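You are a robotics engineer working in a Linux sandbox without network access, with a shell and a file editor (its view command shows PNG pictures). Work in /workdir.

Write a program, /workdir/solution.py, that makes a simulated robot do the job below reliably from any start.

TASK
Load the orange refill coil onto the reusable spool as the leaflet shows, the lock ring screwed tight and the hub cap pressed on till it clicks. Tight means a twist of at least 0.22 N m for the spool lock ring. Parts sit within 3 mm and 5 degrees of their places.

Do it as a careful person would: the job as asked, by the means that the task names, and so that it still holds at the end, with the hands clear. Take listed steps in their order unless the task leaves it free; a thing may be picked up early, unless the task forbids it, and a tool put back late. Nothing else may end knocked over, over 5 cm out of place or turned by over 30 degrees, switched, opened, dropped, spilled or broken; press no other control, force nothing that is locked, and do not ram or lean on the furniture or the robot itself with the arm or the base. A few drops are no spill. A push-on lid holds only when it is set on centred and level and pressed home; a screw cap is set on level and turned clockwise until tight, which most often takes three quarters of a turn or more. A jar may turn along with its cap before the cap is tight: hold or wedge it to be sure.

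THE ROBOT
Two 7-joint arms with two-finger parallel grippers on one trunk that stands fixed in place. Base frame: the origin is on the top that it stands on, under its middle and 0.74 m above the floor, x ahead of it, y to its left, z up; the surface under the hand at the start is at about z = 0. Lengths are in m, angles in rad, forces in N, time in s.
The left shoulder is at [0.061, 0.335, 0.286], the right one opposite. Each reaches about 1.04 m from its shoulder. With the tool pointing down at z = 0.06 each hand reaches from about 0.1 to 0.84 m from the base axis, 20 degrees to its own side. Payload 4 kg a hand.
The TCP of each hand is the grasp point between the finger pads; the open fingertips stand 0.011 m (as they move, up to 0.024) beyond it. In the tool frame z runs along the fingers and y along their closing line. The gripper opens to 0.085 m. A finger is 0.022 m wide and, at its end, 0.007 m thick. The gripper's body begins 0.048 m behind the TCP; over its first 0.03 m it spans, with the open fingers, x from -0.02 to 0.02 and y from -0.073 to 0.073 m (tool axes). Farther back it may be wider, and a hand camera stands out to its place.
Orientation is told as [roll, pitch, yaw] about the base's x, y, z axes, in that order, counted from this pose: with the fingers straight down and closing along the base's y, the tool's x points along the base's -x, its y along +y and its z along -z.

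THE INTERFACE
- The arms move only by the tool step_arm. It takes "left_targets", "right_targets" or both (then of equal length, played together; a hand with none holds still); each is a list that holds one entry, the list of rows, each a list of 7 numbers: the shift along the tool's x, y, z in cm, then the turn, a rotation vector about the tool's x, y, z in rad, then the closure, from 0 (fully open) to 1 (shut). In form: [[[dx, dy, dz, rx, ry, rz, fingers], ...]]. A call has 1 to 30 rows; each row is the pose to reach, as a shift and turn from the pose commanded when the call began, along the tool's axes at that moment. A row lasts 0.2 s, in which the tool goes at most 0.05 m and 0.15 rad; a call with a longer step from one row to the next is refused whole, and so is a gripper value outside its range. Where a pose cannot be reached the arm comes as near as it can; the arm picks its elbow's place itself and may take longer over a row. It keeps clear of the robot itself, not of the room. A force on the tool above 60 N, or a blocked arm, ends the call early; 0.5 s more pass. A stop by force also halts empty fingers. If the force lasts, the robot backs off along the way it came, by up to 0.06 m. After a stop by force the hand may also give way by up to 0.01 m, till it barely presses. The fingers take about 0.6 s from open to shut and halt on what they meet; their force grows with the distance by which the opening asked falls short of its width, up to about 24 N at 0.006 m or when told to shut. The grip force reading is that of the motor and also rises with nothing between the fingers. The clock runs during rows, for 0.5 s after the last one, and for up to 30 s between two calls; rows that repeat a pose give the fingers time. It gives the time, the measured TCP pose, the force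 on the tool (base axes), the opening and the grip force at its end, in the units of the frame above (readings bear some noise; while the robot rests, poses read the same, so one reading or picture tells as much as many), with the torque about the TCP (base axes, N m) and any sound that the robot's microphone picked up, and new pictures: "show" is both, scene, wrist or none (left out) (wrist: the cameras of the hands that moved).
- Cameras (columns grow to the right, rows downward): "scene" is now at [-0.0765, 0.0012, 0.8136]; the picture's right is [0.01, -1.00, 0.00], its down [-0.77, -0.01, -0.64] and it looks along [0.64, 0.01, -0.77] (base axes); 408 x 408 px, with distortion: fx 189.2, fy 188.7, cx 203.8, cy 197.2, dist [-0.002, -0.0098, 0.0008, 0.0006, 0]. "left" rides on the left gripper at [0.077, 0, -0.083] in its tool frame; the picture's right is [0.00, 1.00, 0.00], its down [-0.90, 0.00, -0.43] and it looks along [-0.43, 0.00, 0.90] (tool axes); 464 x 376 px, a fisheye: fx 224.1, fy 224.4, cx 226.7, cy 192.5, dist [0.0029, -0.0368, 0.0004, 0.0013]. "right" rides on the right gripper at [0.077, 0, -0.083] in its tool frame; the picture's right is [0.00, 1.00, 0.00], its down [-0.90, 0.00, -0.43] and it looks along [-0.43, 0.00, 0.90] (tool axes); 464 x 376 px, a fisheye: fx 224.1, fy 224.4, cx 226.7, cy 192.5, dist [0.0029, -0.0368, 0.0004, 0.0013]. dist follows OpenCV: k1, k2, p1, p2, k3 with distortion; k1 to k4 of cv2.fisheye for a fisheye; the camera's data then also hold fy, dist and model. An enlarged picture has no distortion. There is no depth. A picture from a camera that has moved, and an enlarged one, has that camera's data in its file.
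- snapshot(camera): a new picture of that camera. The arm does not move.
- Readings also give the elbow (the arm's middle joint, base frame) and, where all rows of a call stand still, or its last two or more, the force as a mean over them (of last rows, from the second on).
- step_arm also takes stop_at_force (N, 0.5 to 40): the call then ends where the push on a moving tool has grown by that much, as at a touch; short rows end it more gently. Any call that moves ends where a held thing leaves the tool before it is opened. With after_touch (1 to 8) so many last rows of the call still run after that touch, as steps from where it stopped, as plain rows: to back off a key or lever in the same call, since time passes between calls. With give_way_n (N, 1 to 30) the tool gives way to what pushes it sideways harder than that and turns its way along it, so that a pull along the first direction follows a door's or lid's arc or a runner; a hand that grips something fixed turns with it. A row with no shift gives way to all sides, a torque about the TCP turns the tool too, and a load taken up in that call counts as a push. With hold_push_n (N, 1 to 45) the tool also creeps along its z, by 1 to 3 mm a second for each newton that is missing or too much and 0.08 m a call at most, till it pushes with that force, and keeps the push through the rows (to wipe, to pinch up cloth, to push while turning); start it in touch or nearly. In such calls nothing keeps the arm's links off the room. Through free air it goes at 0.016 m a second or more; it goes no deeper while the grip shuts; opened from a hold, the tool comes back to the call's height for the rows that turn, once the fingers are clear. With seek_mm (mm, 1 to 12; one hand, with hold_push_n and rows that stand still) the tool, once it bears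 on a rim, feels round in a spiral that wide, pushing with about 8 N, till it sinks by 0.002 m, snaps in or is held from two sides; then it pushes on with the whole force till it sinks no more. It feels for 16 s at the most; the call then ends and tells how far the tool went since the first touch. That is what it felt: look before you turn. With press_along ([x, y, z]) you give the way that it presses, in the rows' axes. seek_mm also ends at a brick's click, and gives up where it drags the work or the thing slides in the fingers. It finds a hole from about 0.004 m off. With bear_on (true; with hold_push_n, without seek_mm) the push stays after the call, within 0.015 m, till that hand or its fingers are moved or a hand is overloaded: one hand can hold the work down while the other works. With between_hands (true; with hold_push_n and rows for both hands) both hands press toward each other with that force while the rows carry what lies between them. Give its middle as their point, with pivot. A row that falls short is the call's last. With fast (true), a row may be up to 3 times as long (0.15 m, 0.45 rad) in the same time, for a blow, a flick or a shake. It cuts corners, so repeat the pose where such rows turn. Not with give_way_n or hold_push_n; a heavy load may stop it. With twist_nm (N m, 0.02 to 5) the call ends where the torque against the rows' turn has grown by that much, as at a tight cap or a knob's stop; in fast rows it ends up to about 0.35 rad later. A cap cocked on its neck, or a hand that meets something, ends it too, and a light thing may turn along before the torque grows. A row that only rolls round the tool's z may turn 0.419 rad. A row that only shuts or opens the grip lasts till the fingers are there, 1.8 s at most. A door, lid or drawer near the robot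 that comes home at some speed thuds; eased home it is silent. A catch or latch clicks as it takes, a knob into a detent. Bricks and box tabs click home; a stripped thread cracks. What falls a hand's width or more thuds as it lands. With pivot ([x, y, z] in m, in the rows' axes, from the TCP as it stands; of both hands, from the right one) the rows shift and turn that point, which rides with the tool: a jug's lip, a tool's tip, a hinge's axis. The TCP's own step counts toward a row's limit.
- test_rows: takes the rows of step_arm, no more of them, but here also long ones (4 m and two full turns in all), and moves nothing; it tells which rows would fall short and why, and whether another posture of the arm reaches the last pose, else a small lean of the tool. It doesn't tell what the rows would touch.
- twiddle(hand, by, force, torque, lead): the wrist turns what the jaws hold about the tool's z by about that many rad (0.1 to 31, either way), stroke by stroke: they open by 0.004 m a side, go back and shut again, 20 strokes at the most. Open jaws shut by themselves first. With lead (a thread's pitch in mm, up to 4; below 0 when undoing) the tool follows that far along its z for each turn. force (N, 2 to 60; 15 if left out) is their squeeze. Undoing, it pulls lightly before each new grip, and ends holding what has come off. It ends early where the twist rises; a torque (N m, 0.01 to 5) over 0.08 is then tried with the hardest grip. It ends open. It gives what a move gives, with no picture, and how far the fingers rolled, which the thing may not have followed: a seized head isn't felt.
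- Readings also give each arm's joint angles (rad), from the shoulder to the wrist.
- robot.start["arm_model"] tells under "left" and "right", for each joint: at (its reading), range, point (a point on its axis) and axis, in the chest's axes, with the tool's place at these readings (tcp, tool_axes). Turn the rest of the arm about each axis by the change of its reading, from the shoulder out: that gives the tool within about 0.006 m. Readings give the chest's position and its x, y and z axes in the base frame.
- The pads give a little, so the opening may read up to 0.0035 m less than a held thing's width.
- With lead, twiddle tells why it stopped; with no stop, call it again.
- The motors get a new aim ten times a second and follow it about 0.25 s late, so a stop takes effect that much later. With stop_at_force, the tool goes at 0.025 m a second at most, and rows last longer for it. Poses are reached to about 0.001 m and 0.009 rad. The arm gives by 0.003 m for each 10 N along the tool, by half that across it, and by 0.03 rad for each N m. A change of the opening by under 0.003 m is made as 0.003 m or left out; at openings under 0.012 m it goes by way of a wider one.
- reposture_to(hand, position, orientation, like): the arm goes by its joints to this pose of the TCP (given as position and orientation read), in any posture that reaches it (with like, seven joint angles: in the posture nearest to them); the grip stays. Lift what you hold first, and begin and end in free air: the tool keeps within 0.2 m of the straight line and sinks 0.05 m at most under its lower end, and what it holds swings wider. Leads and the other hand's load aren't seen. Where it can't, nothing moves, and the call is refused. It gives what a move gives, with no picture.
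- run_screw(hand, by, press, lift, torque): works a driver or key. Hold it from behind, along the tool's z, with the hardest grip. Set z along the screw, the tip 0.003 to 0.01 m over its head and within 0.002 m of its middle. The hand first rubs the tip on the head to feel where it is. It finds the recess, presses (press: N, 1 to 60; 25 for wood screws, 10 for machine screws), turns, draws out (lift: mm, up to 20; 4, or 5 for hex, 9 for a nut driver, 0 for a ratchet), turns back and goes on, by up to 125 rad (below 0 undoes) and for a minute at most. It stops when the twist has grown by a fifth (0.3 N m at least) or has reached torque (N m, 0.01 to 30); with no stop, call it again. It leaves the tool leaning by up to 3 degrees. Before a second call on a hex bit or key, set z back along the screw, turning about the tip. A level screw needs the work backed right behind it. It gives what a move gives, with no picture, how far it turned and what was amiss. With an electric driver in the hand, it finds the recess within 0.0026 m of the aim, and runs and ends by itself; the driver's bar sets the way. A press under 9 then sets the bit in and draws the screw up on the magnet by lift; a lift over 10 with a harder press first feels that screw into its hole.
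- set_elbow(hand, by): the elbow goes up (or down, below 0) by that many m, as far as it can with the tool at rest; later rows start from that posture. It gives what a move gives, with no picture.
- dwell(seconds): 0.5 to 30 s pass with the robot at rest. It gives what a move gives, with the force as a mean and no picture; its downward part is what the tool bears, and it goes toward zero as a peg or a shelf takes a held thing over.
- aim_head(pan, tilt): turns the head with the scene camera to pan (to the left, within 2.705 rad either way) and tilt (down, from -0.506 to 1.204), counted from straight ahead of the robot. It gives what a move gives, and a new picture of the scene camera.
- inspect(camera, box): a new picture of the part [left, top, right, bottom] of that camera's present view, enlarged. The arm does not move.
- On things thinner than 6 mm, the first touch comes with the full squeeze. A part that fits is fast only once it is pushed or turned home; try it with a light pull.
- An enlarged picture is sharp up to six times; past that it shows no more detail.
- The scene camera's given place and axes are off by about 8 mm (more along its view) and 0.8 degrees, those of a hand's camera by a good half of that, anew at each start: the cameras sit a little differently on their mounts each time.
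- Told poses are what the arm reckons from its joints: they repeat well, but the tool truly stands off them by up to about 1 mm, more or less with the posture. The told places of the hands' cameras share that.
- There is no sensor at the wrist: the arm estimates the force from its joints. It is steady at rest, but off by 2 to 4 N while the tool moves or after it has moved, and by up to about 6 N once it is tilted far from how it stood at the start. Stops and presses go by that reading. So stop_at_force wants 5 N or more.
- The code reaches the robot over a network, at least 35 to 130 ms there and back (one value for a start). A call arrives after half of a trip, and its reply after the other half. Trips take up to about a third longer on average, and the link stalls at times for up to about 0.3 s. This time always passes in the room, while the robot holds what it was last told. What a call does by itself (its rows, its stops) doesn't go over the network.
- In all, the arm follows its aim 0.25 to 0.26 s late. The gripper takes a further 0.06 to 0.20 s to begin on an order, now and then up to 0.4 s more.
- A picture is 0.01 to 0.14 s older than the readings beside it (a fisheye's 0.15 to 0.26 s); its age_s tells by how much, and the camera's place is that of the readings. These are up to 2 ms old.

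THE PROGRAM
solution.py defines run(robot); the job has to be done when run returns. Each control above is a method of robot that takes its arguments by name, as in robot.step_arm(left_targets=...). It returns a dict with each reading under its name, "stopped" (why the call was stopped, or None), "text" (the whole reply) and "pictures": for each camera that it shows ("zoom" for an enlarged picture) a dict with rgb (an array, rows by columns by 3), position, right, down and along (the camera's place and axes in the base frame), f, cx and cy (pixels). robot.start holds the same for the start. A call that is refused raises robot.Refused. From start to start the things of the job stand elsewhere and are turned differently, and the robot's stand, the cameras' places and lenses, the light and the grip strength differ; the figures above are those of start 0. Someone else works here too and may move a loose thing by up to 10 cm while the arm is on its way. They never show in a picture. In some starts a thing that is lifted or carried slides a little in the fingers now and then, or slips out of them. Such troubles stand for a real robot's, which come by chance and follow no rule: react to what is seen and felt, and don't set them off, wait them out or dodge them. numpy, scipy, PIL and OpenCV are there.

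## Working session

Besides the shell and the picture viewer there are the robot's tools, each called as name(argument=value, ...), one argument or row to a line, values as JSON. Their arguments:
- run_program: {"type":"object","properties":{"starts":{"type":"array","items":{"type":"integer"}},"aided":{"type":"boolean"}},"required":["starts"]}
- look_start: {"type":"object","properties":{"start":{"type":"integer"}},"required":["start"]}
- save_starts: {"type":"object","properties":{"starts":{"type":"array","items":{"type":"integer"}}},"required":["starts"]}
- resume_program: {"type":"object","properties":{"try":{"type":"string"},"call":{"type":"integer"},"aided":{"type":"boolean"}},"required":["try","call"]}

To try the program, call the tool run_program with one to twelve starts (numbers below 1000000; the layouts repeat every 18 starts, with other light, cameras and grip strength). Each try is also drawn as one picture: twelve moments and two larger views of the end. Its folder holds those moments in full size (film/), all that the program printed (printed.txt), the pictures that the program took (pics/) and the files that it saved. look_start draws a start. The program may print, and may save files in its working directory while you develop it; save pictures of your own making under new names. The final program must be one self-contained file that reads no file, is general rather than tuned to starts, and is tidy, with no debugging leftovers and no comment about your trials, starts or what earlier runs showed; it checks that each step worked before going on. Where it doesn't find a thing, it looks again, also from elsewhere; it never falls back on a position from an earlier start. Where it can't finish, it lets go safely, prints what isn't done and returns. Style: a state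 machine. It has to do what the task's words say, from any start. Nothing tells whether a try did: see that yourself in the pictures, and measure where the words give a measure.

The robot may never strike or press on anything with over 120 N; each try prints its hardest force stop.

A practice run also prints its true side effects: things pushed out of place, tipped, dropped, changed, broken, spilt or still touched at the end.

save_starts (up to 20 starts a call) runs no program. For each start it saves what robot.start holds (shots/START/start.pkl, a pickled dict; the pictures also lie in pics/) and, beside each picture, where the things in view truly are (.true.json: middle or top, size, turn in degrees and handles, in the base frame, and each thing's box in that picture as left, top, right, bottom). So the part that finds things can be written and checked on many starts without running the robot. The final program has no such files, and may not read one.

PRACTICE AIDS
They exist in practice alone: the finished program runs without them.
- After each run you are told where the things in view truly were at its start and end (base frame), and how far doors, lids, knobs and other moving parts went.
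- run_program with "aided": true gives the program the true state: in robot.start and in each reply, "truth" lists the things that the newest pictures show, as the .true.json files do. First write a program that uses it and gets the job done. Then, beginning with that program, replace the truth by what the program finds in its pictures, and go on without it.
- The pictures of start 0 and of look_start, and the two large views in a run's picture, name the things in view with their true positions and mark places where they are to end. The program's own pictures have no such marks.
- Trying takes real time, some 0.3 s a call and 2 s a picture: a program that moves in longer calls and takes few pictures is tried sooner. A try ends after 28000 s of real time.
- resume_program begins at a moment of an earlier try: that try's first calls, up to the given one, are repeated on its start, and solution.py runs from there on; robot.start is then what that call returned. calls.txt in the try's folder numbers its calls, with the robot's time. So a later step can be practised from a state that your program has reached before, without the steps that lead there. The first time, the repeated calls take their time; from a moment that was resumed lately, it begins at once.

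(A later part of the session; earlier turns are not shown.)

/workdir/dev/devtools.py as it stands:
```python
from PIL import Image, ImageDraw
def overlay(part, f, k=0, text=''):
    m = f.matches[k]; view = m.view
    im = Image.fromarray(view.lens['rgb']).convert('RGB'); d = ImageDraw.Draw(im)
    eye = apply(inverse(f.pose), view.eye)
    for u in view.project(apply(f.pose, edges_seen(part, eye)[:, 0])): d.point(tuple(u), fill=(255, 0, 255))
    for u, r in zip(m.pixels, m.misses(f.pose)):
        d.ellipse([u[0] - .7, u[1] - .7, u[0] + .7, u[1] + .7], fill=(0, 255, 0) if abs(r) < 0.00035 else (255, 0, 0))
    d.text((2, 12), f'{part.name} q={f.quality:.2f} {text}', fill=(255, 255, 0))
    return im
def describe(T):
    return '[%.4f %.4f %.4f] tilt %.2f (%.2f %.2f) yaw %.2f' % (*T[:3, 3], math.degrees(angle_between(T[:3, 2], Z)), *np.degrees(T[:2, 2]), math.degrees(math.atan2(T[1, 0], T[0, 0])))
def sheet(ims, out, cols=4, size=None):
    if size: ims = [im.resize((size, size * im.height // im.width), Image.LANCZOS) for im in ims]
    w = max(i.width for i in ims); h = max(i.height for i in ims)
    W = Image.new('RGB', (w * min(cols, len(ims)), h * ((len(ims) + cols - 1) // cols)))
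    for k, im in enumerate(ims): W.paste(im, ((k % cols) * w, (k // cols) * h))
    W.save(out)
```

```bash
cd /workdir/dev; cat build.sh; wc -l p1_vision.py p2_arm.py p3_task.py hooks.py; cat p1_vision.py
```

```text
#!/bin/bash
cd /workdir/dev
if [ "$1" = clean ]; then cat p1_vision.py p2_arm.py p3_task.py > ../solution.py
else cat p1_vision.py p2_arm.py p3_task.py devtools.py hooks.py $1 > ../solution.py; fi
python3 -m py_compile ../solution.py && rm -rf ../__pycache__
  667 p1_vision.py
  223 p2_arm.py
  622 p3_task.py
  121 hooks.py
 1633 total
"""Refill a filament spool: coil, top flange, lock ring, desiccant capsule, hub cap.

The parts are found by colour and shape, and measured by fitting their edges to
enlarged pictures. A state machine (class Refill) takes them in the leaflet's order.
Lengths are in m, angles in rad, and poses are 4 x 4 matrices in the base frame.
"""
import math
from contextlib import suppress
from dataclasses import dataclass, field, replace

import cv2
import numpy as np
from scipy.ndimage import map_coordinates
from scipy.spatial.transform import Rotation

# ---------------------------------------------------------------- geometry

X, Y, Z = np.eye(3)


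def turn(vector):
    return Rotation.from_rotvec(vector).as_matrix()


def turn_vector(axes):
    return Rotation.from_matrix(axes).as_rotvec()


def frame(position=(0, 0, 0), axes=np.eye(3)):
    pose = np.eye(4)
    pose[:3, :3], pose[:3, 3] = axes, position
    return pose


def spin(angle):
    return frame(axes=turn(angle * Z))


def inverse(pose):
    return frame(-pose[:3, :3].T @ pose[:3, 3], pose[:3, :3].T)


def apply(pose, points):
    return np.asarray(points) @ pose[:3, :3].T + pose[:3, 3]


def unit(vectors):
    return vectors / (np.linalg.norm(vectors, axis=-1, keepdims=True) + 1e-12)


def swing(a, b):
    """The shortest turn that takes direction a to direction b, as a rotation vector."""
    axis = np.cross(a, b)
    return unit(axis) * math.atan2(np.linalg.norm(axis), np.dot(a, b))


def angle_between(a, b):
    return math.atan2(np.linalg.norm(np.cross(a, b)), np.dot(a, b))


def turn_between(a, b):
    return np.linalg.norm(turn_vector(a[:3, :3].T @ b[:3, :3]))


def tilt(pose):
    return angle_between(pose[:3, 2], Z)


def heading(pose):
    return math.atan2(pose[1, 0], pose[0, 0])


def apart(a, b):
    """The distance between two points, seen from above."""
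    return np.linalg.norm(np.asarray(a)[..., :2] - np.asarray(b)[..., :2], axis=-1)


def around(point, reach):
    return (point[0] - reach, point[1] - reach), (point[0] + reach, point[1] + reach)


def leanings(step, most):
    """Turns that lean the z axis every way by up to most, about step apart."""
    return [turn(lean * circle(1, 0, bearing)) for lean in np.arange(0, most + step / 2, step)
            for bearing in np.linspace(0, 2 * math.pi, 1 + round(2 * math.pi * math.sin(lean) / step), endpoint=False)]


def wrap(angle, period=2 * math.pi):
    return (angle + period / 2) % period - period / 2


def circle(radius, height, angles):
    angles = np.asarray(angles, float)
    return np.stack([radius * np.cos(angles), radius * np.sin(angles), np.full(angles.shape, height)], -1)


# ---------------------------------------------------------------- the parts
# A part's frame has its origin in the middle of its underside and z along its axis.
# Edges are arrays of rows: point, direction of the edge, direction out of the part.

ROUND = np.radians(np.arange(0, 360, 3.0))
SPOKES = np.radians(np.arange(30, 360, 60))


def arc(radius, height, outward, gaps=(), gap=0.0):
    angles = ROUND[[all(abs(wrap(a - g)) > gap for g in gaps) for a in ROUND]]
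    return np.stack([circle(radius, height, angles), circle(1, 0, angles + math.pi / 2),
                     outward * circle(1, 0, angles)], 1)


def line(start, end, outward, count=8):
    points = np.linspace(start, end, count)
    return np.stack(np.broadcast_arrays(points, unit(points[-1] - points[0]), np.asarray(outward)), 1)


def repeat(edges, angles):
    return np.concatenate([edges @ turn(a * Z).T for a in angles])


def sector_sides(inner, outer, height, half_angle):
    """The two sides of a sector that is cut out of a face, round the x axis."""
    return np.concatenate([line(circle(inner, height, s * half_angle), circle(outer, height, s * half_angle), -s * Y)
                           for s in (-1, 1)])


def wheel_edges(face=0.004):
    spoke = np.concatenate([line((0.039, s * 0.0051, face), (0.056, s * 0.0051, face), s * Y) for s in (-1, 1)])
    return np.concatenate([arc(0.066, face, 1), arc(0.0578, face, -1, SPOKES, 0.13),
                           arc(0.0371, face, 1, SPOKES, 0.2)[::2], repeat(spoke, SPOKES)])


def key_edges():
    sides = [line((0.021, s * 0.003, 0.0565), (0.026, s * 0.003, 0.0565), s * Y) for s in (-1, 1)]
    flanks = [line((0.027, s * 0.003, 0.047), (0.027, s * 0.003, 0.055), s * Y) for s in (-1, 1)]
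    return repeat(np.concatenate(sides + flanks), (0, math.pi))


NO_EDGES = np.zeros((0, 3, 3))
HUB_MOUTH = arc(0.0158, 0.078, -1)
SLOTS = repeat(sector_sides(0.021, 0.0275, 0.014, 0.183), (0, math.pi))
TIES = repeat(sector_sides(0.035, 0.054, 0.0424, 0.072), np.radians([0, 120, 240]))


@dataclass(eq=False)
class Part:
    name: str
    colour: str
    radius: float
    height: float
    seat: float = 0.0           # height of its underside over the spool body's, once it is fitted
    order: int = 0              # seats per turn; 0 for a round part
    profile: tuple = ()         # (radius, height) corners of a convex outline
    bore: tuple = ()            # (radius, bottom, top) of a hole that is seen through
    edges: np.ndarray = field(default_factory=NO_EDGES.copy)
    marks: np.ndarray = field(default_factory=NO_EDGES.copy)   # edges that tell how it is turned
    solids: tuple = ()          # (radius, bottom, top) of the cylinders that it fills
    grip_width: float = 0.0     # between the pads
    grip_depth: float = 0.0     # of the fingertips, below its top
    grip_offset: float = 0.0    # of the grip from its axis
    ends_alike: bool = False    # either end may go up
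    roughness: float = 0.0      # of its edges

    @property
    def seated_solids(self):
        return [(radius, bottom + self.seat, top + self.seat) for radius, bottom, top in self.solids]

    def middle(self, pose):
        return apply(pose, Z * self.height / 2)

    def centred(self, middle, axes=np.eye(3)):
        return frame(middle, axes) @ frame(-Z * self.height / 2)

    def room(self, pose, scale):
        """Points on its outside, spread from its middle by scale."""
        return self.middle(pose) + scale * (apply(pose, surface(self.solids)) - self.middle(pose))

    def turned_over(self, pose):
        return pose @ frame(Z * self.height, turn(math.pi * X))


BODY = Part('spool body', 'white', 0.066, 0.078, order=2, marks=key_edges(),
            edges=np.concatenate([wheel_edges(), HUB_MOUTH]),
            solids=((0.066, 0, 0.004), (0.0304, 0, 0.045), (0.0203, 0, 0.074), (0.0179, 0, 0.078)))
COIL = Part('refill coil', 'orange', 0.056, 0.042, seat=0.004, order=3, marks=TIES,
            profile=((0.0562, 0), (0.0562, 0.042)), edges=arc(0.0332, 0.042, -1), solids=((0.056, 0, 0.042),),
            grip_width=0.027, grip_depth=0.011, grip_offset=0.0425, ends_alike=True, roughness=0.00025)
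FLANGE = Part('top flange', 'white', 0.066, 0.014, seat=0.0465, order=2, marks=SLOTS,
              edges=np.concatenate([wheel_edges(), arc(0.0205, 0.014, -1, (0, math.pi), 0.22)]),
              solids=((0.066, 0, 0.004), (0.028, 0, 0.014)), grip_width=0.056, grip_depth=0.0085)
RING = Part('lock ring', 'teal', 0.028, 0.012, seat=0.061, bore=(0.0205, 0.0014, 0.012),
            profile=((0.028, 0), (0.028, 0.0109), (0.0269, 0.012)), solids=((0.028, 0, 0.012),),
            grip_width=0.056, grip_depth=0.010)
CAPSULE = Part('desiccant capsule', 'yellow', 0.015, 0.052, seat=0.034,
               profile=((0.0136, 0), (0.0149, 0.0013), (0.0149, 0.0507), (0.0136, 0.052)), solids=((0.015, 0, 0.052),),
               grip_width=0.030, grip_depth=0.012, ends_alike=True)
CAP = Part('hub cap', 'teal', 0.0213, 0.018, seat=0.074, edges=arc(0.0182, 0, -1),
           profile=((0.0213, 0), (0.0213, 0.016), (0.0193, 0.018)), solids=((0.0213, 0, 0.018),),
           grip_width=0.0426, grip_depth=0.013)
STEPS = (COIL, FLANGE, RING, CAPSULE, CAP)

# The spool's hub alone, and what is to be seen of the spool with the coil on and with the flange on.
HUB = replace(BODY, edges=HUB_MOUTH, marks=NO_EDGES)
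UNDER_COIL = replace(HUB, edges=np.concatenate([arc(0.066, 0.004, 1), HUB_MOUTH]))
UNDER_FLANGE = replace(HUB, edges=np.concatenate([wheel_edges(FLANGE.seat + 0.004), HUB_MOUTH]))

BOARD_TOP = 0.009
BOARD_HALF = (0.14, 0.39)
RAILS = np.array([(x, y + side, 0.008) for y in (0.19, 0.25) for side in (-0.004, 0, 0.004)
                  for x in np.linspace(-0.07, 0.07, 36)])


def standing(point, angle):
    """The pose of a part that stands on the board under a point."""
    return frame((*point[:2], BOARD_TOP)) @ spin(angle)


def outline(profile, eye):
    """The outline of a convex turned shape, as it is seen from eye."""
    corners = np.concatenate([circle(r, z, ROUND) for r, z in profile])
    middle = corners.mean(0)
    rays = (corners - eye) @ turn(swing(Z, middle - eye))
    flat = (1000 * rays[:, :2] / rays[:, 2:]).astype(np.float32)
    order = cv2.convexHull(flat, returnPoints=False)[:, 0]
    order = np.r_[order, order[0]]
    hull = corners[order]
    way = np.r_[0, np.cumsum(np.linalg.norm(np.diff(flat[order], axis=0), axis=1))]
    at = np.linspace(0, way[-1], 160, endpoint=False)
    points = np.stack([np.interp(at, way, hull[:, i]) for i in range(3)], 1)
    along = unit(np.diff(hull, axis=0))[np.searchsorted(way, at, side='right') - 1]
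    outward = unit(np.cross(points - eye, along))
    outward *= np.sign(np.sum(outward * (points - middle), 1, keepdims=True))
    return np.stack([points, along, outward], 1)


def hole_outline(part, eye):
    """The edge of what is seen through a part's bore."""
    edges, (radius, *ends) = [], part.bore
    for height, other in (ends, ends[::-1]):
        rim = arc(radius, height, -1)
        passing = rim[:, 0] + (eye - rim[:, 0]) * (other - height) / (eye[2] - height + 1e-9)
        edges.append(rim[np.hypot(*passing[:, :2].T) < radius - 0.0003])
    return np.concatenate(edges)


def behind(points, eye, solids):
    """Which points are hidden from eye by upright cylinders round the z axis."""
    hidden = np.zeros(len(points), bool)
    rays = eye - points
    for radius, bottom, top in solids:
        ends = (np.array([[bottom], [top - 1e-4]]) - points[:, 2]) / (rays[:, 2] + 1e-9)
        first, last = np.maximum(ends.min(0), 0), np.minimum(ends.max(0), 1)
        nearest = -np.sum(points[:, :2] * rays[:, :2], 1) / (np.sum(rays[:, :2] ** 2, 1) + 1e-12)
        passing = points[:, :2] + np.clip(nearest, first, last)[:, None] * rays[:, :2]
        hidden |= (last > first) & (np.hypot(*passing.T) < radius + 0.0006)
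    return hidden


def edges_seen(part, eye, with_marks=True):
    edges = np.concatenate([part.edges, part.marks if with_marks and part is not BODY else NO_EDGES])
    edges = [edges[~behind(edges[:, 0], eye, part.solids)]]
    if part.profile:
        edges.append(outline(part.profile, eye))
    if part.bore:
        edges.append(hole_outline(part, eye))
    return np.concatenate(edges)


def surface(solids):
    """Points on the rims and sides of cylinders."""
    return np.concatenate([circle(r, z, ROUND[::2 if r > 0.04 else 4]) for r, bottom, top in solids
                           for z in np.linspace(bottom, top, 2 + int((top - bottom) / 0.015))])


@dataclass
class Stack:
    """Cylinders round one axis that may hide what the camera looks for."""
    pose: np.ndarray
    solids: list

    def hides(self, points, eye):
        to_stack = inverse(self.pose)
        return behind(apply(to_stack, points).reshape(-1, 3), apply(to_stack, eye), self.solids).reshape(points.shape[:-1])

    def overlaps(self, part, pose):
        """Whether much of a part's outside would lie within the cylinders, which cannot be."""
        x, y, z = apply(inverse(self.pose) @ pose, surface(part.solids)).T
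        within = [(np.hypot(x, y) < radius - 0.002) & (bottom < z) & (z < top - 0.002) for radius, bottom, top in self.solids]
        return np.mean(np.any(within, axis=0)) > 0.25


NOTHING = Stack(np.eye(4), [])


# ---------------------------------------------------------------- pictures

def ramp(value, zero, one):
    return np.clip((value - zero) / (one - zero), 0, 1)


def likeness(rgb, colour):
    """From 0 to 1, how well each pixel matches a colour."""
    red, green, blue = np.moveaxis(rgb, -1, 0)
    level = rgb.max(-1) + 12
    if colour == 'white':
        return np.sqrt((0.2 * red + 0.3 * green + 0.5 * blue) / 255) * 1.6
    if colour == 'teal':
        return ramp((green - red) / level, 0.16, 0.36) * ramp((blue - red) / level, 0.05, 0.2)
    if colour == 'yellow':
        return ramp((green - blue) / level, 0.27, 0.47) * ramp(green / (red + 1), 0.56, 0.66) * ramp(red - green, -10, 0)
    return ramp((red - green) / level, 0.24, 0.42)      # orange


def finger_reach(width):
    """How far the fingertips stand beyond the TCP; the fingers swing on links as they shut."""
    return math.sqrt(0.0575 ** 2 - (width / 2 - 0.0055) ** 2) - 0.033


class View:
    """A picture and the camera that took it. A hand's camera is placed by the tool's pose and the hand's mount."""

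    def __init__(self, picture, hand=None):
        self.lens = picture
        self.rgb = cv2.GaussianBlur(picture['rgb'].astype(np.float32), (0, 0), 0.8)
        self.hand = hand
        self.colours = {}
        if hand:
            self.base, self.width = hand.pose, hand.width
        else:
            axes = np.stack([picture['right'], picture['down'], picture['along']], 1)
            self.base = frame(picture['position'], Rotation.from_matrix(axes).as_matrix())

    @property
    def camera(self):
        return self.base @ self.hand.mount if self.hand else self.base

    @property
    def eye(self):
        return self.camera[:3, 3]

    def colour(self, name):
        if name not in self.colours:
            self.colours[name] = likeness(self.rgb, name)
        return self.colours[name]

    def project(self, points, camera=None):
        return lens_image(self.lens, apply(inverse(self.camera if camera is None else camera), points))

    def shows(self, points, margin=3):
        """Which points lie in the picture and are not hidden by the camera's own hand."""
        pixels = self.project(points)
        height, width = self.rgb.shape[:2]
        seen = np.all((pixels > margin) & (pixels < (width - 1 - margin, height - 1 - margin)), -1)
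        seen &= unit(points - self.eye) @ self.camera[:3, 2] > 0.45
        if self.hand:
            eye = self.hand.mount[:3, 3]
            local, tips = apply(inverse(self.base), points), finger_reach(self.width)
            rays = local - eye
            seen &= ~((np.abs(np.abs(local[..., 1]) - self.width / 2) < 0.003)       # in the shade of a pad
< truncated lines 370-374 >
..., -0.046, tips - 0.036), (0, 0.008, self.width / 2 - 0.0005))
                finger = (z < (tips + 0.002 if x < 0.02 else tips - 0.036)) & (aside >= inner) \
                    & (aside < self.width / 2 + 0.011 + 0.5 * (tips - z))
                seen &= ~((share > 0) & (share < 1) & finger)
        return seen


def lens_image(lens, points):
    """Pixels of points that are given in the camera's axes."""
    flat, depth = points[..., :2], points[..., 2:]
    if lens.get('model') == 'fisheye':
        k = lens['dist']
        off = np.arctan2(np.linalg.norm(flat, axis=-1, keepdims=True), depth)
        flat = unit(flat) * off * (1 + k[0] * off ** 2 + k[1] * off ** 4 + k[2] * off ** 6 + k[3] * off ** 8)
    else:
        flat = flat / np.maximum(depth, 1e-3)
        if lens.get('model') == 'radial':
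            k = lens['dist']
            square = np.minimum(np.sum(flat ** 2, -1, keepdims=True), 3)
            flat = flat * (1 + k[0] * square + k[1] * square ** 2)
    return flat * (lens['f'], lens.get('fy', lens['f'])) + (lens['cx'], lens['cy'])


def sample(image, pixels):
    if image.ndim == 3:
        return np.stack([sample(image[..., i], pixels) for i in range(3)], -1)
    return map_coordinates(image, [pixels[..., 1], pixels[..., 0]], order=1, mode='nearest')


# ---------------------------------------------------------------- finding parts roughly

CELL = 0.002
WORK_AREA = ((0.31, -0.66), (0.82, 0.66))


def plan(view, colour, plane, area):
    """A colour of the picture mapped onto an area of a pose's x-y plane; gives the map and its cells' places."""
    (x0, y0), (x1, y1) = area
    cells = np.meshgrid(np.arange(x0, x1, CELL), np.arange(y0, y1, CELL), [0.0], indexing='ij')
    places = apply(plane, np.stack(cells, -1)[:, :, 0])
    seen = view.shows(places)
    values = sample(view.colour(colour), view.project(places))
    filler = np.median(values[seen]) if colour == 'white' and seen.any() else 0
    return np.where(seen, values, filler).astype(np.float32), places


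def find_blobs(view, part, area, ignored=NOTHING):
    """Scores and upright poses for the patches that have a part's colour and about its size."""
    values, places = plan(view, part.colour, frame(Z * (BOARD_TOP + part.height / 2)), area)
    mask = ((values > 0.5) & ~ignored.hides(places, view.eye)).astype(np.uint8)
    mask = cv2.morphologyEx(mask, cv2.MORPH_CLOSE, np.ones((6, 6) if part is COIL else (2, 2)))
    found = []
    for contour in cv2.findContours(mask, cv2.RETR_EXTERNAL, cv2.CHAIN_APPROX_NONE)[0]:
        patch = cv2.fillConvexPoly(np.zeros_like(mask), cv2.convexHull(contour), 1) > 0
        middle = places[patch].mean(0)
        ray = view.eye - middle
        expected = math.pi * part.radius ** 2 + 2 * part.radius * part.height * np.hypot(*ray[:2]) / ray[2]
        size = patch.sum() * CELL ** 2 / expected
        if 0.2 < size < 4:
            hollow = mask[apart(places, middle) < 0.008].mean() < 0.5
            found.append((1 - abs(math.log(size)) - (hollow != (part in (COIL, RING))), part.centred(middle)))
    return found


WHEEL_REACH = 0.074
WHEEL_TURNS = np.radians(np.arange(-30, 30, 5))


def wheel_patterns():
    """The ring-shaped window in which a wheel is compared with the picture, and its looks there at each turn."""
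    half = round(WHEEL_REACH / CELL)
    x, y = np.mgrid[-half:half + 1, -half:half + 1] * CELL
    radius, bearing = np.hypot(x, y), np.arctan2(y, x)
    window = (radius > 0.04) & (radius < WHEEL_REACH)
    patterns = []
    for angle in WHEEL_TURNS:
        spoke = np.abs(radius * np.sin(wrap(bearing - angle - SPOKES[0], math.pi / 3))) < 0.005
        pattern = cv2.GaussianBlur(((radius < 0.066) & ((radius > 0.058) | spoke)).astype(np.float32), (0, 0), 1.0)
        pattern = np.where(window, pattern - pattern[window].mean(), 0).astype(np.float32)
        patterns.append(pattern / np.linalg.norm(pattern))
    return window.astype(np.float32), patterns


WHEEL_WINDOW, WHEEL_PATTERNS = wheel_patterns()


def find_wheels(view, area, plane=frame(Z * (BOARD_TOP + 0.006))):
    """Scores and poses of the white six-spoked wheels whose faces lie in a plane."""
    values, places = plan(view, 'white', plane, (np.subtract(area[0], WHEEL_REACH), np.add(area[1], WHEEL_REACH)))
    scores = np.array([cv2.matchTemplate(values, pattern, cv2.TM_CCORR) for pattern in WHEEL_PATTERNS])
    count, half = WHEEL_WINDOW.sum(), len(WHEEL_WINDOW) // 2
    spread = cv2.matchTemplate(values ** 2, WHEEL_WINDOW, cv2.TM_CCORR) \
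        - cv2.matchTemplate(values, WHEEL_WINDOW, cv2.TM_CCORR) ** 2 / count
    best = scores.max(0) / np.sqrt(np.maximum(spread, 0) + 0.004 * count)
    found = []
    while best.max() > 0.35 and len(found) < 4:
        row, column = np.unravel_index(best.argmax(), best.shape)
        face = frame(places[row + half, column + half], plane[:3, :3]) @ spin(WHEEL_TURNS[scores[:, row, column].argmax()])
        found.append((best.max(), face @ frame(-0.004 * Z)))
        cv2.circle(best, (int(column), int(row)), round(0.06 / CELL), 0, -1)
    return found


def find_leaning_wheels(view, point):
    """Scores and poses of wheels near a point, at any lean and height."""
    found = []
    for axes in leanings(0.26, 1.05):
        reach = 0.045 + 0.05 * math.sin(tilt(axes))
        for offset in np.arange(-reach, reach + 0.001, 0.015):
            found += find_wheels(view, around((0, 0), 0.09), frame((*point[:2], 0.058), axes) @ frame(offset * Z))[:1]
    return [(score, pose) for score, pose in found if -0.012 < apply(pose, surface(FLANGE.solids))[:, 2].min() < 0.1]


def ranked(found):
    return [pose for _, pose in sorted(found, key=lambda item: -item[0])]


def crossing(eyes, points):
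    """The point nearest to the rays from eyes through points."""
    across = [np.eye(3) - np.outer(ray, ray) for ray in unit(np.subtract(points, eyes))]
    return np.linalg.solve(sum(across), sum(matrix @ eye for matrix, eye in zip(across, eyes)))


# ---------------------------------------------------------------- measuring parts

FREE = np.array([0.02, 0.02, 0.01, 0.3, 0.3, 0.1])       # how far a fit may stray: shift, then turn
UNTILTED = np.array([0.02, 0.02, 0.01, 1e-6, 1e-6, 0.05])
STANDING = np.array([0.02, 0.02, 1e-6, 1e-6, 1e-6, 0.05])
SLIDING = np.array([0.02, 0.02, 1e-6, 1e-6, 1e-6, 1e-6])
COARSE = (0.009, 0.007, 0.005, 0.003, 0.002, 0.001, 0.0007)
FINE = (0.004, 0.002, 0.001, 0.0007)


@dataclass
class Matches:
    view: View
    points: np.ndarray      # on the part, in its frame
    pixels: np.ndarray      # where the picture has the edge
    normals: np.ndarray     # across the edge, in m per pixel
    sought: int             # how many points should have been seen

    def misses(self, pose, camera=None):
        return np.sum((self.view.project(apply(pose, self.points), camera) - self.pixels) * self.normals, 1)

    def hits(self, pose, roughness):
        """How many points lie on their edges, allowing for a camera that stands a little off its told place."""
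        misses, across = self.misses(pose), unit(self.normals)
        shift = refine(lambda shift: misses + across @ shift, np.zeros(2), np.full(2, 0.0007), 0.0004)
        tolerance = np.maximum(0.00035, 0.8 * np.hypot(*self.normals.T)) + roughness
        return np.sum(np.abs(misses + across @ shift) < tolerance)


def edge_pixels(edges, pose, view):
    """Pixels of edge points, the picture's directions out of the part there, and the scale in pixels per m."""
    at, along, out = (view.project(apply(pose, edges[:, 0] + step)) for step in (0, 1e-4 * edges[:, 1], 1e-4 * edges[:, 2]))
    normals = unit((along - at)[:, ::-1] * (1, -1))
    normals *= np.where(np.sum(normals * (out - at), 1, keepdims=True) < 0, -1, 1)
    return at, normals, view.lens['f'] / (apply(inverse(view.camera), pose[:3, 3])[2] if 'model' not in view.lens
                                          else np.linalg.norm(pose[:3, 3] - view.eye))


def match(part, pose, view, reach, hider, with_marks):
    """Looks across each edge of the part for the place where the picture has it."""
    edges = edges_seen(part, apply(inverse(pose), view.eye), with_marks)
    points = apply(pose, edges[:, 0])
    edges = edges[view.shows(points) & ~hider.hides(points, view.eye)]
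    at, normals, scale = edge_pixels(edges, pose, view)
    span = math.ceil(min(max(reach * abs(scale), 2.5), 80))
    steps = np.arange(-span - 1.5, span + 1.6, 0.5)
    across = at[:, None] + steps[:, None] * normals[:, None]
    values = sample(view.colour(part.colour), across)
    drops = values[:, :-6] - values[:, 6:]
    if part.colour != 'white' and reach < 0.0025:
        # Walls seen at a grazing angle mirror their surroundings, so near the fit any edge counts.
        colours = sample(view.rgb, across)
        change = np.linalg.norm(colours[:, :-6] - colours[:, 6:], axis=-1) / (colours[:, 3:-3].mean(-1) + 30)
        drops = drops + 2.5 * np.minimum(change, 0.2)
    drops *= 1 - 0.3 * np.abs(steps[3:-3]) / span
    at = at + steps[3:-3][drops.argmax(1)][:, None] * normals
    steps = np.arange(-2.5, 2.6, 0.5)
    colours = sample(view.rgb, at[:, None] + steps[:, None] * normals[:, None])
    change = np.linalg.norm(colours[:, 2:] - colours[:, :-2], axis=-1)
    change = np.maximum(change - 0.6 * change.max(1, keepdims=True), 0) + 1e-6
    at = at + (change @ steps[1:-1] / change.sum(1))[:, None] * normals
    good = drops.max(1) > (0.08 if part.colour == 'white' else 0.22)
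    return Matches(view, edges[good, 0], at[good], normals[good] / scale, len(edges))


def refine(misses, values, freedom, tolerance):
    """Robust Gauss-Newton steps on misses(values); freedom is how far each value may stray from zero."""
    for _ in range(4):
        now = misses(values)
        slopes = np.stack([(misses(values + step) - now) / 1e-5 for step in 1e-5 * np.eye(len(values))], 1)
        weights = 1 / (1 + (now / tolerance) ** 2) / (4 * tolerance) ** 2
        values = values - np.linalg.solve(slopes.T * weights @ slopes + np.diag(freedom ** -2.0),
                                          slopes.T @ (weights * now) + values / freedom ** 2)
    return values


def nudged(pose, values, pivot=(0, 0, 0)):
    return pose @ frame(values[:3] + pivot, turn(values[3:6])) @ frame(-np.asarray(pivot))


@dataclass
class Fit:
    part: Part
    pose: np.ndarray
    quality: float          # share of the part's edges that the pictures have where they should be
    matches: list

    @property
    def good(self):
        return self.quality > (0.45 if self.part.colour == 'white' else 0.55)      # white on white shows no edge

    @property
    def support(self):
        """How many more edge points were found than missed."""
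        return (2 * self.quality - 1) * sum(m.sought for m in self.matches)


def better(fits):
    return max(fits, key=lambda found: found.quality)


def fit(part, guess, views, reaches=COARSE, freedom=FREE, hider=NOTHING, with_marks=True):
    """The pose near guess at which the part's edges agree best with the pictures."""
    values, pivot = np.zeros(6), Z * (part.height / 2 if part.profile else 0.004)
    for reach in reaches:
        found = [match(part, nudged(guess, values, pivot), view, reach, hider, with_marks) for view in views]
        values = refine(lambda v: np.concatenate([m.misses(nudged(guess, v, pivot)) for m in found]),
                        values, freedom, reach / 4 + part.roughness)
    pose = nudged(guess, values, pivot)
    hits, sought = sum(m.hits(pose, part.roughness) for m in found), sum(m.sought for m in found)
    return Fit(part, pose, hits / max(sought, 40), found)


def contrast(part, edges, pose, views):
    """How much the colour changes across those of a part's edges that the pictures show."""
    changes = [np.zeros(1)]
    for view in views:
        hidden = behind(edges[:, 0], apply(inverse(pose), view.eye), part.solids)
        at, normals, scale = edge_pixels(edges[view.shows(apply(pose, edges[:, 0])) & ~hidden], pose, view)
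        across = max(2.0, 0.0008 * scale) * normals
        changes.append(np.linalg.norm(sample(view.rgb, at - across) - sample(view.rgb, at + across), axis=1))
    return np.mean(np.sqrt(np.concatenate(changes)))


def coloured(part, pose, views):
    """Whether the pictures have the part's colour where its top would be."""
    top = apply(pose, circle(0.8 * part.radius, part.height, ROUND))
    return part.colour == 'white' or all(np.median(sample(view.colour(part.colour), view.project(top))) > 0.4 for view in views)


def best_turn(part, pose, views, angles):
    """Turns a pose about its axis to where the part's keys, slots or ties show most clearly."""
    return max((pose @ spin(angle) for angle in angles), key=lambda turned: contrast(part, part.marks, turned, views))


def best_fit(part, guesses, views, hider=NOTHING):
    """The best fit of a part near one of the guesses, whichever way it is turned and whichever end is up."""
    best = Fit(part, guesses[0], 0, [])
    for guess in guesses:
        found = fit(part, guess, views, hider=hider, with_marks=False)
        if found.quality > best.quality and not hider.overlaps(part, found.pose):
            best = found
        if best.quality > 0.85:
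            break
    if part in (RING, CAP):
        over = fit(part, part.turned_over(best.pose), views, FINE, hider=hider)
        best = over if over.support > best.support and not hider.overlaps(part, over.pose) else best
    if not best.good:
        return best
    pose = best.pose
    if part.ends_alike and pose[2, 2] < 0:
        pose = part.turned_over(pose)
    if part.order:
        pose = best_turn(part, pose, views, np.radians(np.arange(0, 120, 1.0) if part is COIL else (0, 60, 120)))
    return fit(part, pose, views, FINE, hider=hider)


def untilted_fit(part, guess, views, hider=NOTHING):
    return better(fit(part, guess, views, reaches, UNTILTED, hider) for reaches in (FINE[1:], FINE))


def steady_fit(part, guess, views, hider=NOTHING):
    """A fit that keeps the lean of the guess, unless the pictures speak clearly against it."""
    kept = untilted_fit(part, guess, views, hider)
    free = better(fit(part, guess, views, reaches, FREE, hider) for reaches in (FINE, COARSE))
    return free if free.quality > kept.quality + 0.15 else kept


def calibrate(hand, fits, body):
    """Finds the camera's mount and the spool body's pose from fits to pictures taken all round it."""
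    mount = hand.mount
    found = [m for item in fits for m in item.matches]
    freedom = np.r_[STANDING, 0.01, 0.01, 0.01, 0.02, 0.02, 0.02]
    values = np.zeros(12)

    def misses(v):
        return np.concatenate([m.misses(nudged(body, v), m.view.base @ nudged(mount, v[6:])) for m in found])

    for tolerance in (0.01, 0.002, 0.0005, 0.0002):
        values = refine(misses, values, freedom, tolerance)
    hand.mount = nudged(mount, values[6:])
    return nudged(body, values), np.median(np.abs(misses(values)))
```

```bash
cd /workdir/dev; cat p2_arm.py
```

```text
# ---------------------------------------------------------------- the arms

FULL_OPENING = 0.085
POINTING_DOWN = np.diag([-1.0, 1.0, -1.0])
WRIST_MIDDLE = 2.5      # yaw of the left hand with its last joint mid-range; the right one is its mirror image
WRIST_SPAN = 2.2        # how far either way from there the hand is asked to turn
TRAVEL_HEIGHT = 0.17
ROWS_PER_CALL = 21


class Setback(Exception):
    """A step did not go as it should."""


class Link:
    """Calls the robot and keeps its latest readings, the text of its latest reply and what it has heard."""

    def __init__(self, robot):
        self.robot = robot
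        self.readings = robot.start
        self.text = ''
        self.heard = ''

    def call(self, control, **arguments):
        try:
            reply = getattr(self.robot, control)(**arguments)
        except self.robot.Refused as refusal:
            raise Setback(f'{control} was refused: {refusal}') from refusal
        if 'left_position' in reply:
            self.readings = reply
        self.text = reply['text'].lower()
        self.heard += ''.join(line for line in self.text.splitlines() if line.startswith('heard'))
        return reply

    def enlarge(self, camera, lens, pixels):
        """An enlarged picture of the square round some pixels."""
        height, width = lens['rgb'].shape[:2]
        half = np.clip(np.ptp(pixels, axis=0).max() / 2, 20, height / 2 - 1)
        middle = np.clip((pixels.min(0) + pixels.max(0)) / 2, half, (width - half, height - half))
        box = [int(v) for v in np.r_[middle - half, middle + half]]
        return self.call('inspect', camera=camera, box=box)['pictures']['zoom']


class Hand:
    """One arm with its gripper and camera."""

    def __init__(self, link, name):
        self.link, self.name = link, name
        self.side = 1 if name == 'left' else -1
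        self.lens = link.readings['pictures'][name]
        self.mount = inverse(self.pose) @ View(self.lens).camera
        self.aim = self.pose                # the pose last commanded
        self.opening = FULL_OPENING         # the opening last commanded
        self.held_width = None              # of what the fingers hold

    def read(self, what):
        return self.link.readings[f'{self.name}_{what}']

    @property
    def pose(self):
        axes = Rotation.from_euler('xyz', self.read('orientation')).as_matrix() @ POINTING_DOWN
        return frame(self.read('position'), axes)

    @property
    def width(self):
        return self.read('grip_width')

    @property
    def lag(self):
        """How far the hand stands above its aim, as it does when it bears on something."""
        return self.pose[2, 3] - self.aim[2, 3]

    def upright(self, position, twist=0.0):
        """A pose with the fingers straight down; twist is counted from the middle of the wrist's range."""
        return frame(position, turn((self.side * WRIST_MIDDLE + twist) * Z) @ POINTING_DOWN)

    def sideways(self, position, yaw):
        """A pose with the fingers level and pointing to the robot's other side."""
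        return frame(position, turn(-self.side * math.pi / 2 * X) @ turn(self.side * yaw * Z) @ POINTING_DOWN)

    def twist_and_lean(self, pose):
        lean = swing(-Z, pose[:3, 2])
        level = turn(-lean) @ pose[:3, :3] @ POINTING_DOWN
        return wrap(math.atan2(level[1, 0], level[0, 0]) - self.side * WRIST_MIDDLE), lean

    def twist(self, pose=None):
        return self.twist_and_lean(self.aim if pose is None else pose)[0]

    def strain(self, pose):
        """A cost for poses that the wrist takes badly."""
        twist, lean = self.twist_and_lean(pose)
        return 0.05 * abs(twist - self.twist()) + 20 * max(0, abs(twist) - WRIST_SPAN) + 1.5 * lean @ lean

    def path(self, goals, step):
        """Poses on the straight ways through goals. The wrist turns through the middle of its range, not past its ends."""
        poses = []
        for start, goal in zip([self.aim, *goals], goals):
            (twist0, lean0), (twist1, lean1) = self.twist_and_lean(start), self.twist_and_lean(goal)
            shift = goal[:3, 3] - start[:3, 3]
            turning = abs(twist1 - twist0) + np.linalg.norm(lean1 - lean0)
            count = math.ceil(max(np.linalg.norm(shift) / step, turning / 0.14) - 1e-6)
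            poses += [frame(start[:3, 3] + s * shift, turn(lean0 + s * (lean1 - lean0))
                            @ self.upright((0, 0, 0), twist0 + s * (twist1 - twist0))[:3, :3])
                      for s in np.linspace(0, 1, count + 1)[1:]]
        return poses + [goals[-1]]

    def targets(self, poses):
        closure = float(np.clip(1 - self.opening / FULL_OPENING, 0, 1))
        steps = [inverse(self.aim) @ pose for pose in poses]
        return {f'{self.name}_targets': [[[*map(float, 100 * step[:3, 3]), *map(float, turn_vector(step[:3, :3])), closure]
                                          for step in steps]]}

    def play(self, poses, **options):
        """Sends the hand through poses. Tells whether it got to the last one without a stop."""
        for first in range(0, len(poses), ROWS_PER_CALL):
            stretch = poses[first:first + ROWS_PER_CALL]
            reply = self.link.call('step_arm', **self.targets(stretch), **options)
            stopped = reply['stopped'] or f'{self.name} hand out of reach' in self.link.text
            self.aim = self.pose if stopped else stretch[-1]
            if self.held_width and self.width < self.held_width - 0.005:
                self.held_width = None
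                raise Setback('it slipped out of the fingers')
            if stopped:
                return False
        return True

    def glide(self, *goals, step=0.035, **options):
        return self.play(self.path(goals, step), **options)

    def go(self, *goals, step=0.035, within=0.004):
        """Moves through free air to the last goal, and corrects what it misses it by."""
        if not self.glide(*goals, step=step):
            raise Setback(f'the {self.name} hand did not get where it was sent')
        for _ in range(2):
            if difference(goals[-1], self.pose) < within:
                break
            self.aim = self.pose
            self.glide(goals[-1])

    def way_to(self, goal, height=TRAVEL_HEIGHT):
        """Up, across and down to goal."""
        return [raised(pose, max(0, height - pose[2, 3])) for pose in (self.aim, goal)] + [goal]

    def travel(self, goal, **options):
        self.go(*self.way_to(goal), **options)

    def reaches(self, goals):
        poses = self.path(goals, 0.05)
        self.link.call('test_rows', **self.targets(poses[::-1][::len(poses) // 20 + 1][::-1]))
        return 'every row is in reach' in self.link.text

    def set_opening(self, opening):
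        self.opening = min(opening, FULL_OPENING)
        self.play([self.aim] * 2)

    def grasp(self, width):
        self.set_opening(0.0)
        if abs(self.width - width) > 0.004:
            raise Setback('the fingers did not close on it as they should')
        self.held_width = self.width

    def let_go(self, room=0.012):
        """Stops bearing down, and opens by room."""
        self.glide(raised(self.aim, max(0, self.lag)), step=0.01)
        self.held_width = None
        self.set_opening(self.width + room)

    def withdraw(self):
        """Draws the fingers back along their length, and rises."""
        back = self.aim @ frame(-0.03 * Z)
        if not self.glide(back, raised(back, max(0, TRAVEL_HEIGHT - back[2, 3])), step=0.02):
            if self.pose[2, 3] < TRAVEL_HEIGHT - 0.03:
                raise Setback(f'the {self.name} hand cannot draw back')
            self.unwind()

    def centre_wrist(self):
        """Rolls the hand about its fingers till the last joint is mid-range."""
        rolls = np.linspace(0, -self.side * self.read('joint angles')[6], 20)[1:]
        if not self.play([self.aim @ spin(roll) for roll in rolls]):
            raise Setback(f'the {self.name} wrist does not turn')

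    def unwind(self):
        """Takes the arm aside by its joints, to a posture with the elbow up and the wrist mid-range."""
        self.glide(raised(self.aim, max(0, 0.37 - self.aim[2, 3])))
        self.link.call('reposture_to', hand=self.name, position=[0.44, self.side * 0.44, 0.37],
                       orientation=[0.0, 0.0, self.side * WRIST_MIDDLE], like=[-self.side * 0.3, 0.25, 0, 1.5, 0, 1.4, 0])
        self.aim = self.pose

    def park(self):
        place = np.array([0.42, self.side * 0.44, 0.30])
        self.opening = FULL_OPENING
        if np.linalg.norm(self.aim[:3, 3] - place) > 0.01:
            self.go(*self.way_to(self.upright(place, np.clip(self.twist(), -1.2, 1.2)), 0.2), step=0.045)

    def wide_view(self):
        return View(self.link.call('snapshot', camera=self.name)['pictures'][self.name], self)

    def close_view(self, points):
        """An enlarged picture that takes in the given points."""
        pixels = lens_image(self.lens, apply(inverse(self.pose @ self.mount), points))
        return View(self.link.enlarge(self.name, self.lens, pixels), self)


def raised(pose, height):
    return frame(height * Z) @ pose


def difference(a, b):
    """Between two poses, as about how far the points of a part lie apart in them."""
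    return np.linalg.norm(a[:3, 3] - b[:3, 3]) + 0.04 * turn_between(a, b)


def hand_points(opening):
    """Points on the outside of the fingers, the gripper's body, the camera and the wrist, in the tool's frame."""
    tip = finger_reach(opening)
    finger = [(0, 0), (0.008, 0), (0.010, 0.010), (0.020, 0.022), (0.027, 0.036), (0.033, 0.048)]
    points = [(x, side * (opening / 2 + out), tip - back)
              for x in (-0.011, 0, 0.011) for side in (-1, 1) for out, back in finger]
    points += [(x, y, -0.048) for x in (-0.02, 0.02) for y in np.linspace(-0.073, 0.073, 9)]
    points += [(x, y, -0.068) for x in (0.055, 0.08, 0.105) for y in (-0.025, 0, 0.025)]
    return np.concatenate([points] + [circle(0.048, z, ROUND[::15]) for z in np.arange(-0.11, -0.34, -0.04)])
```

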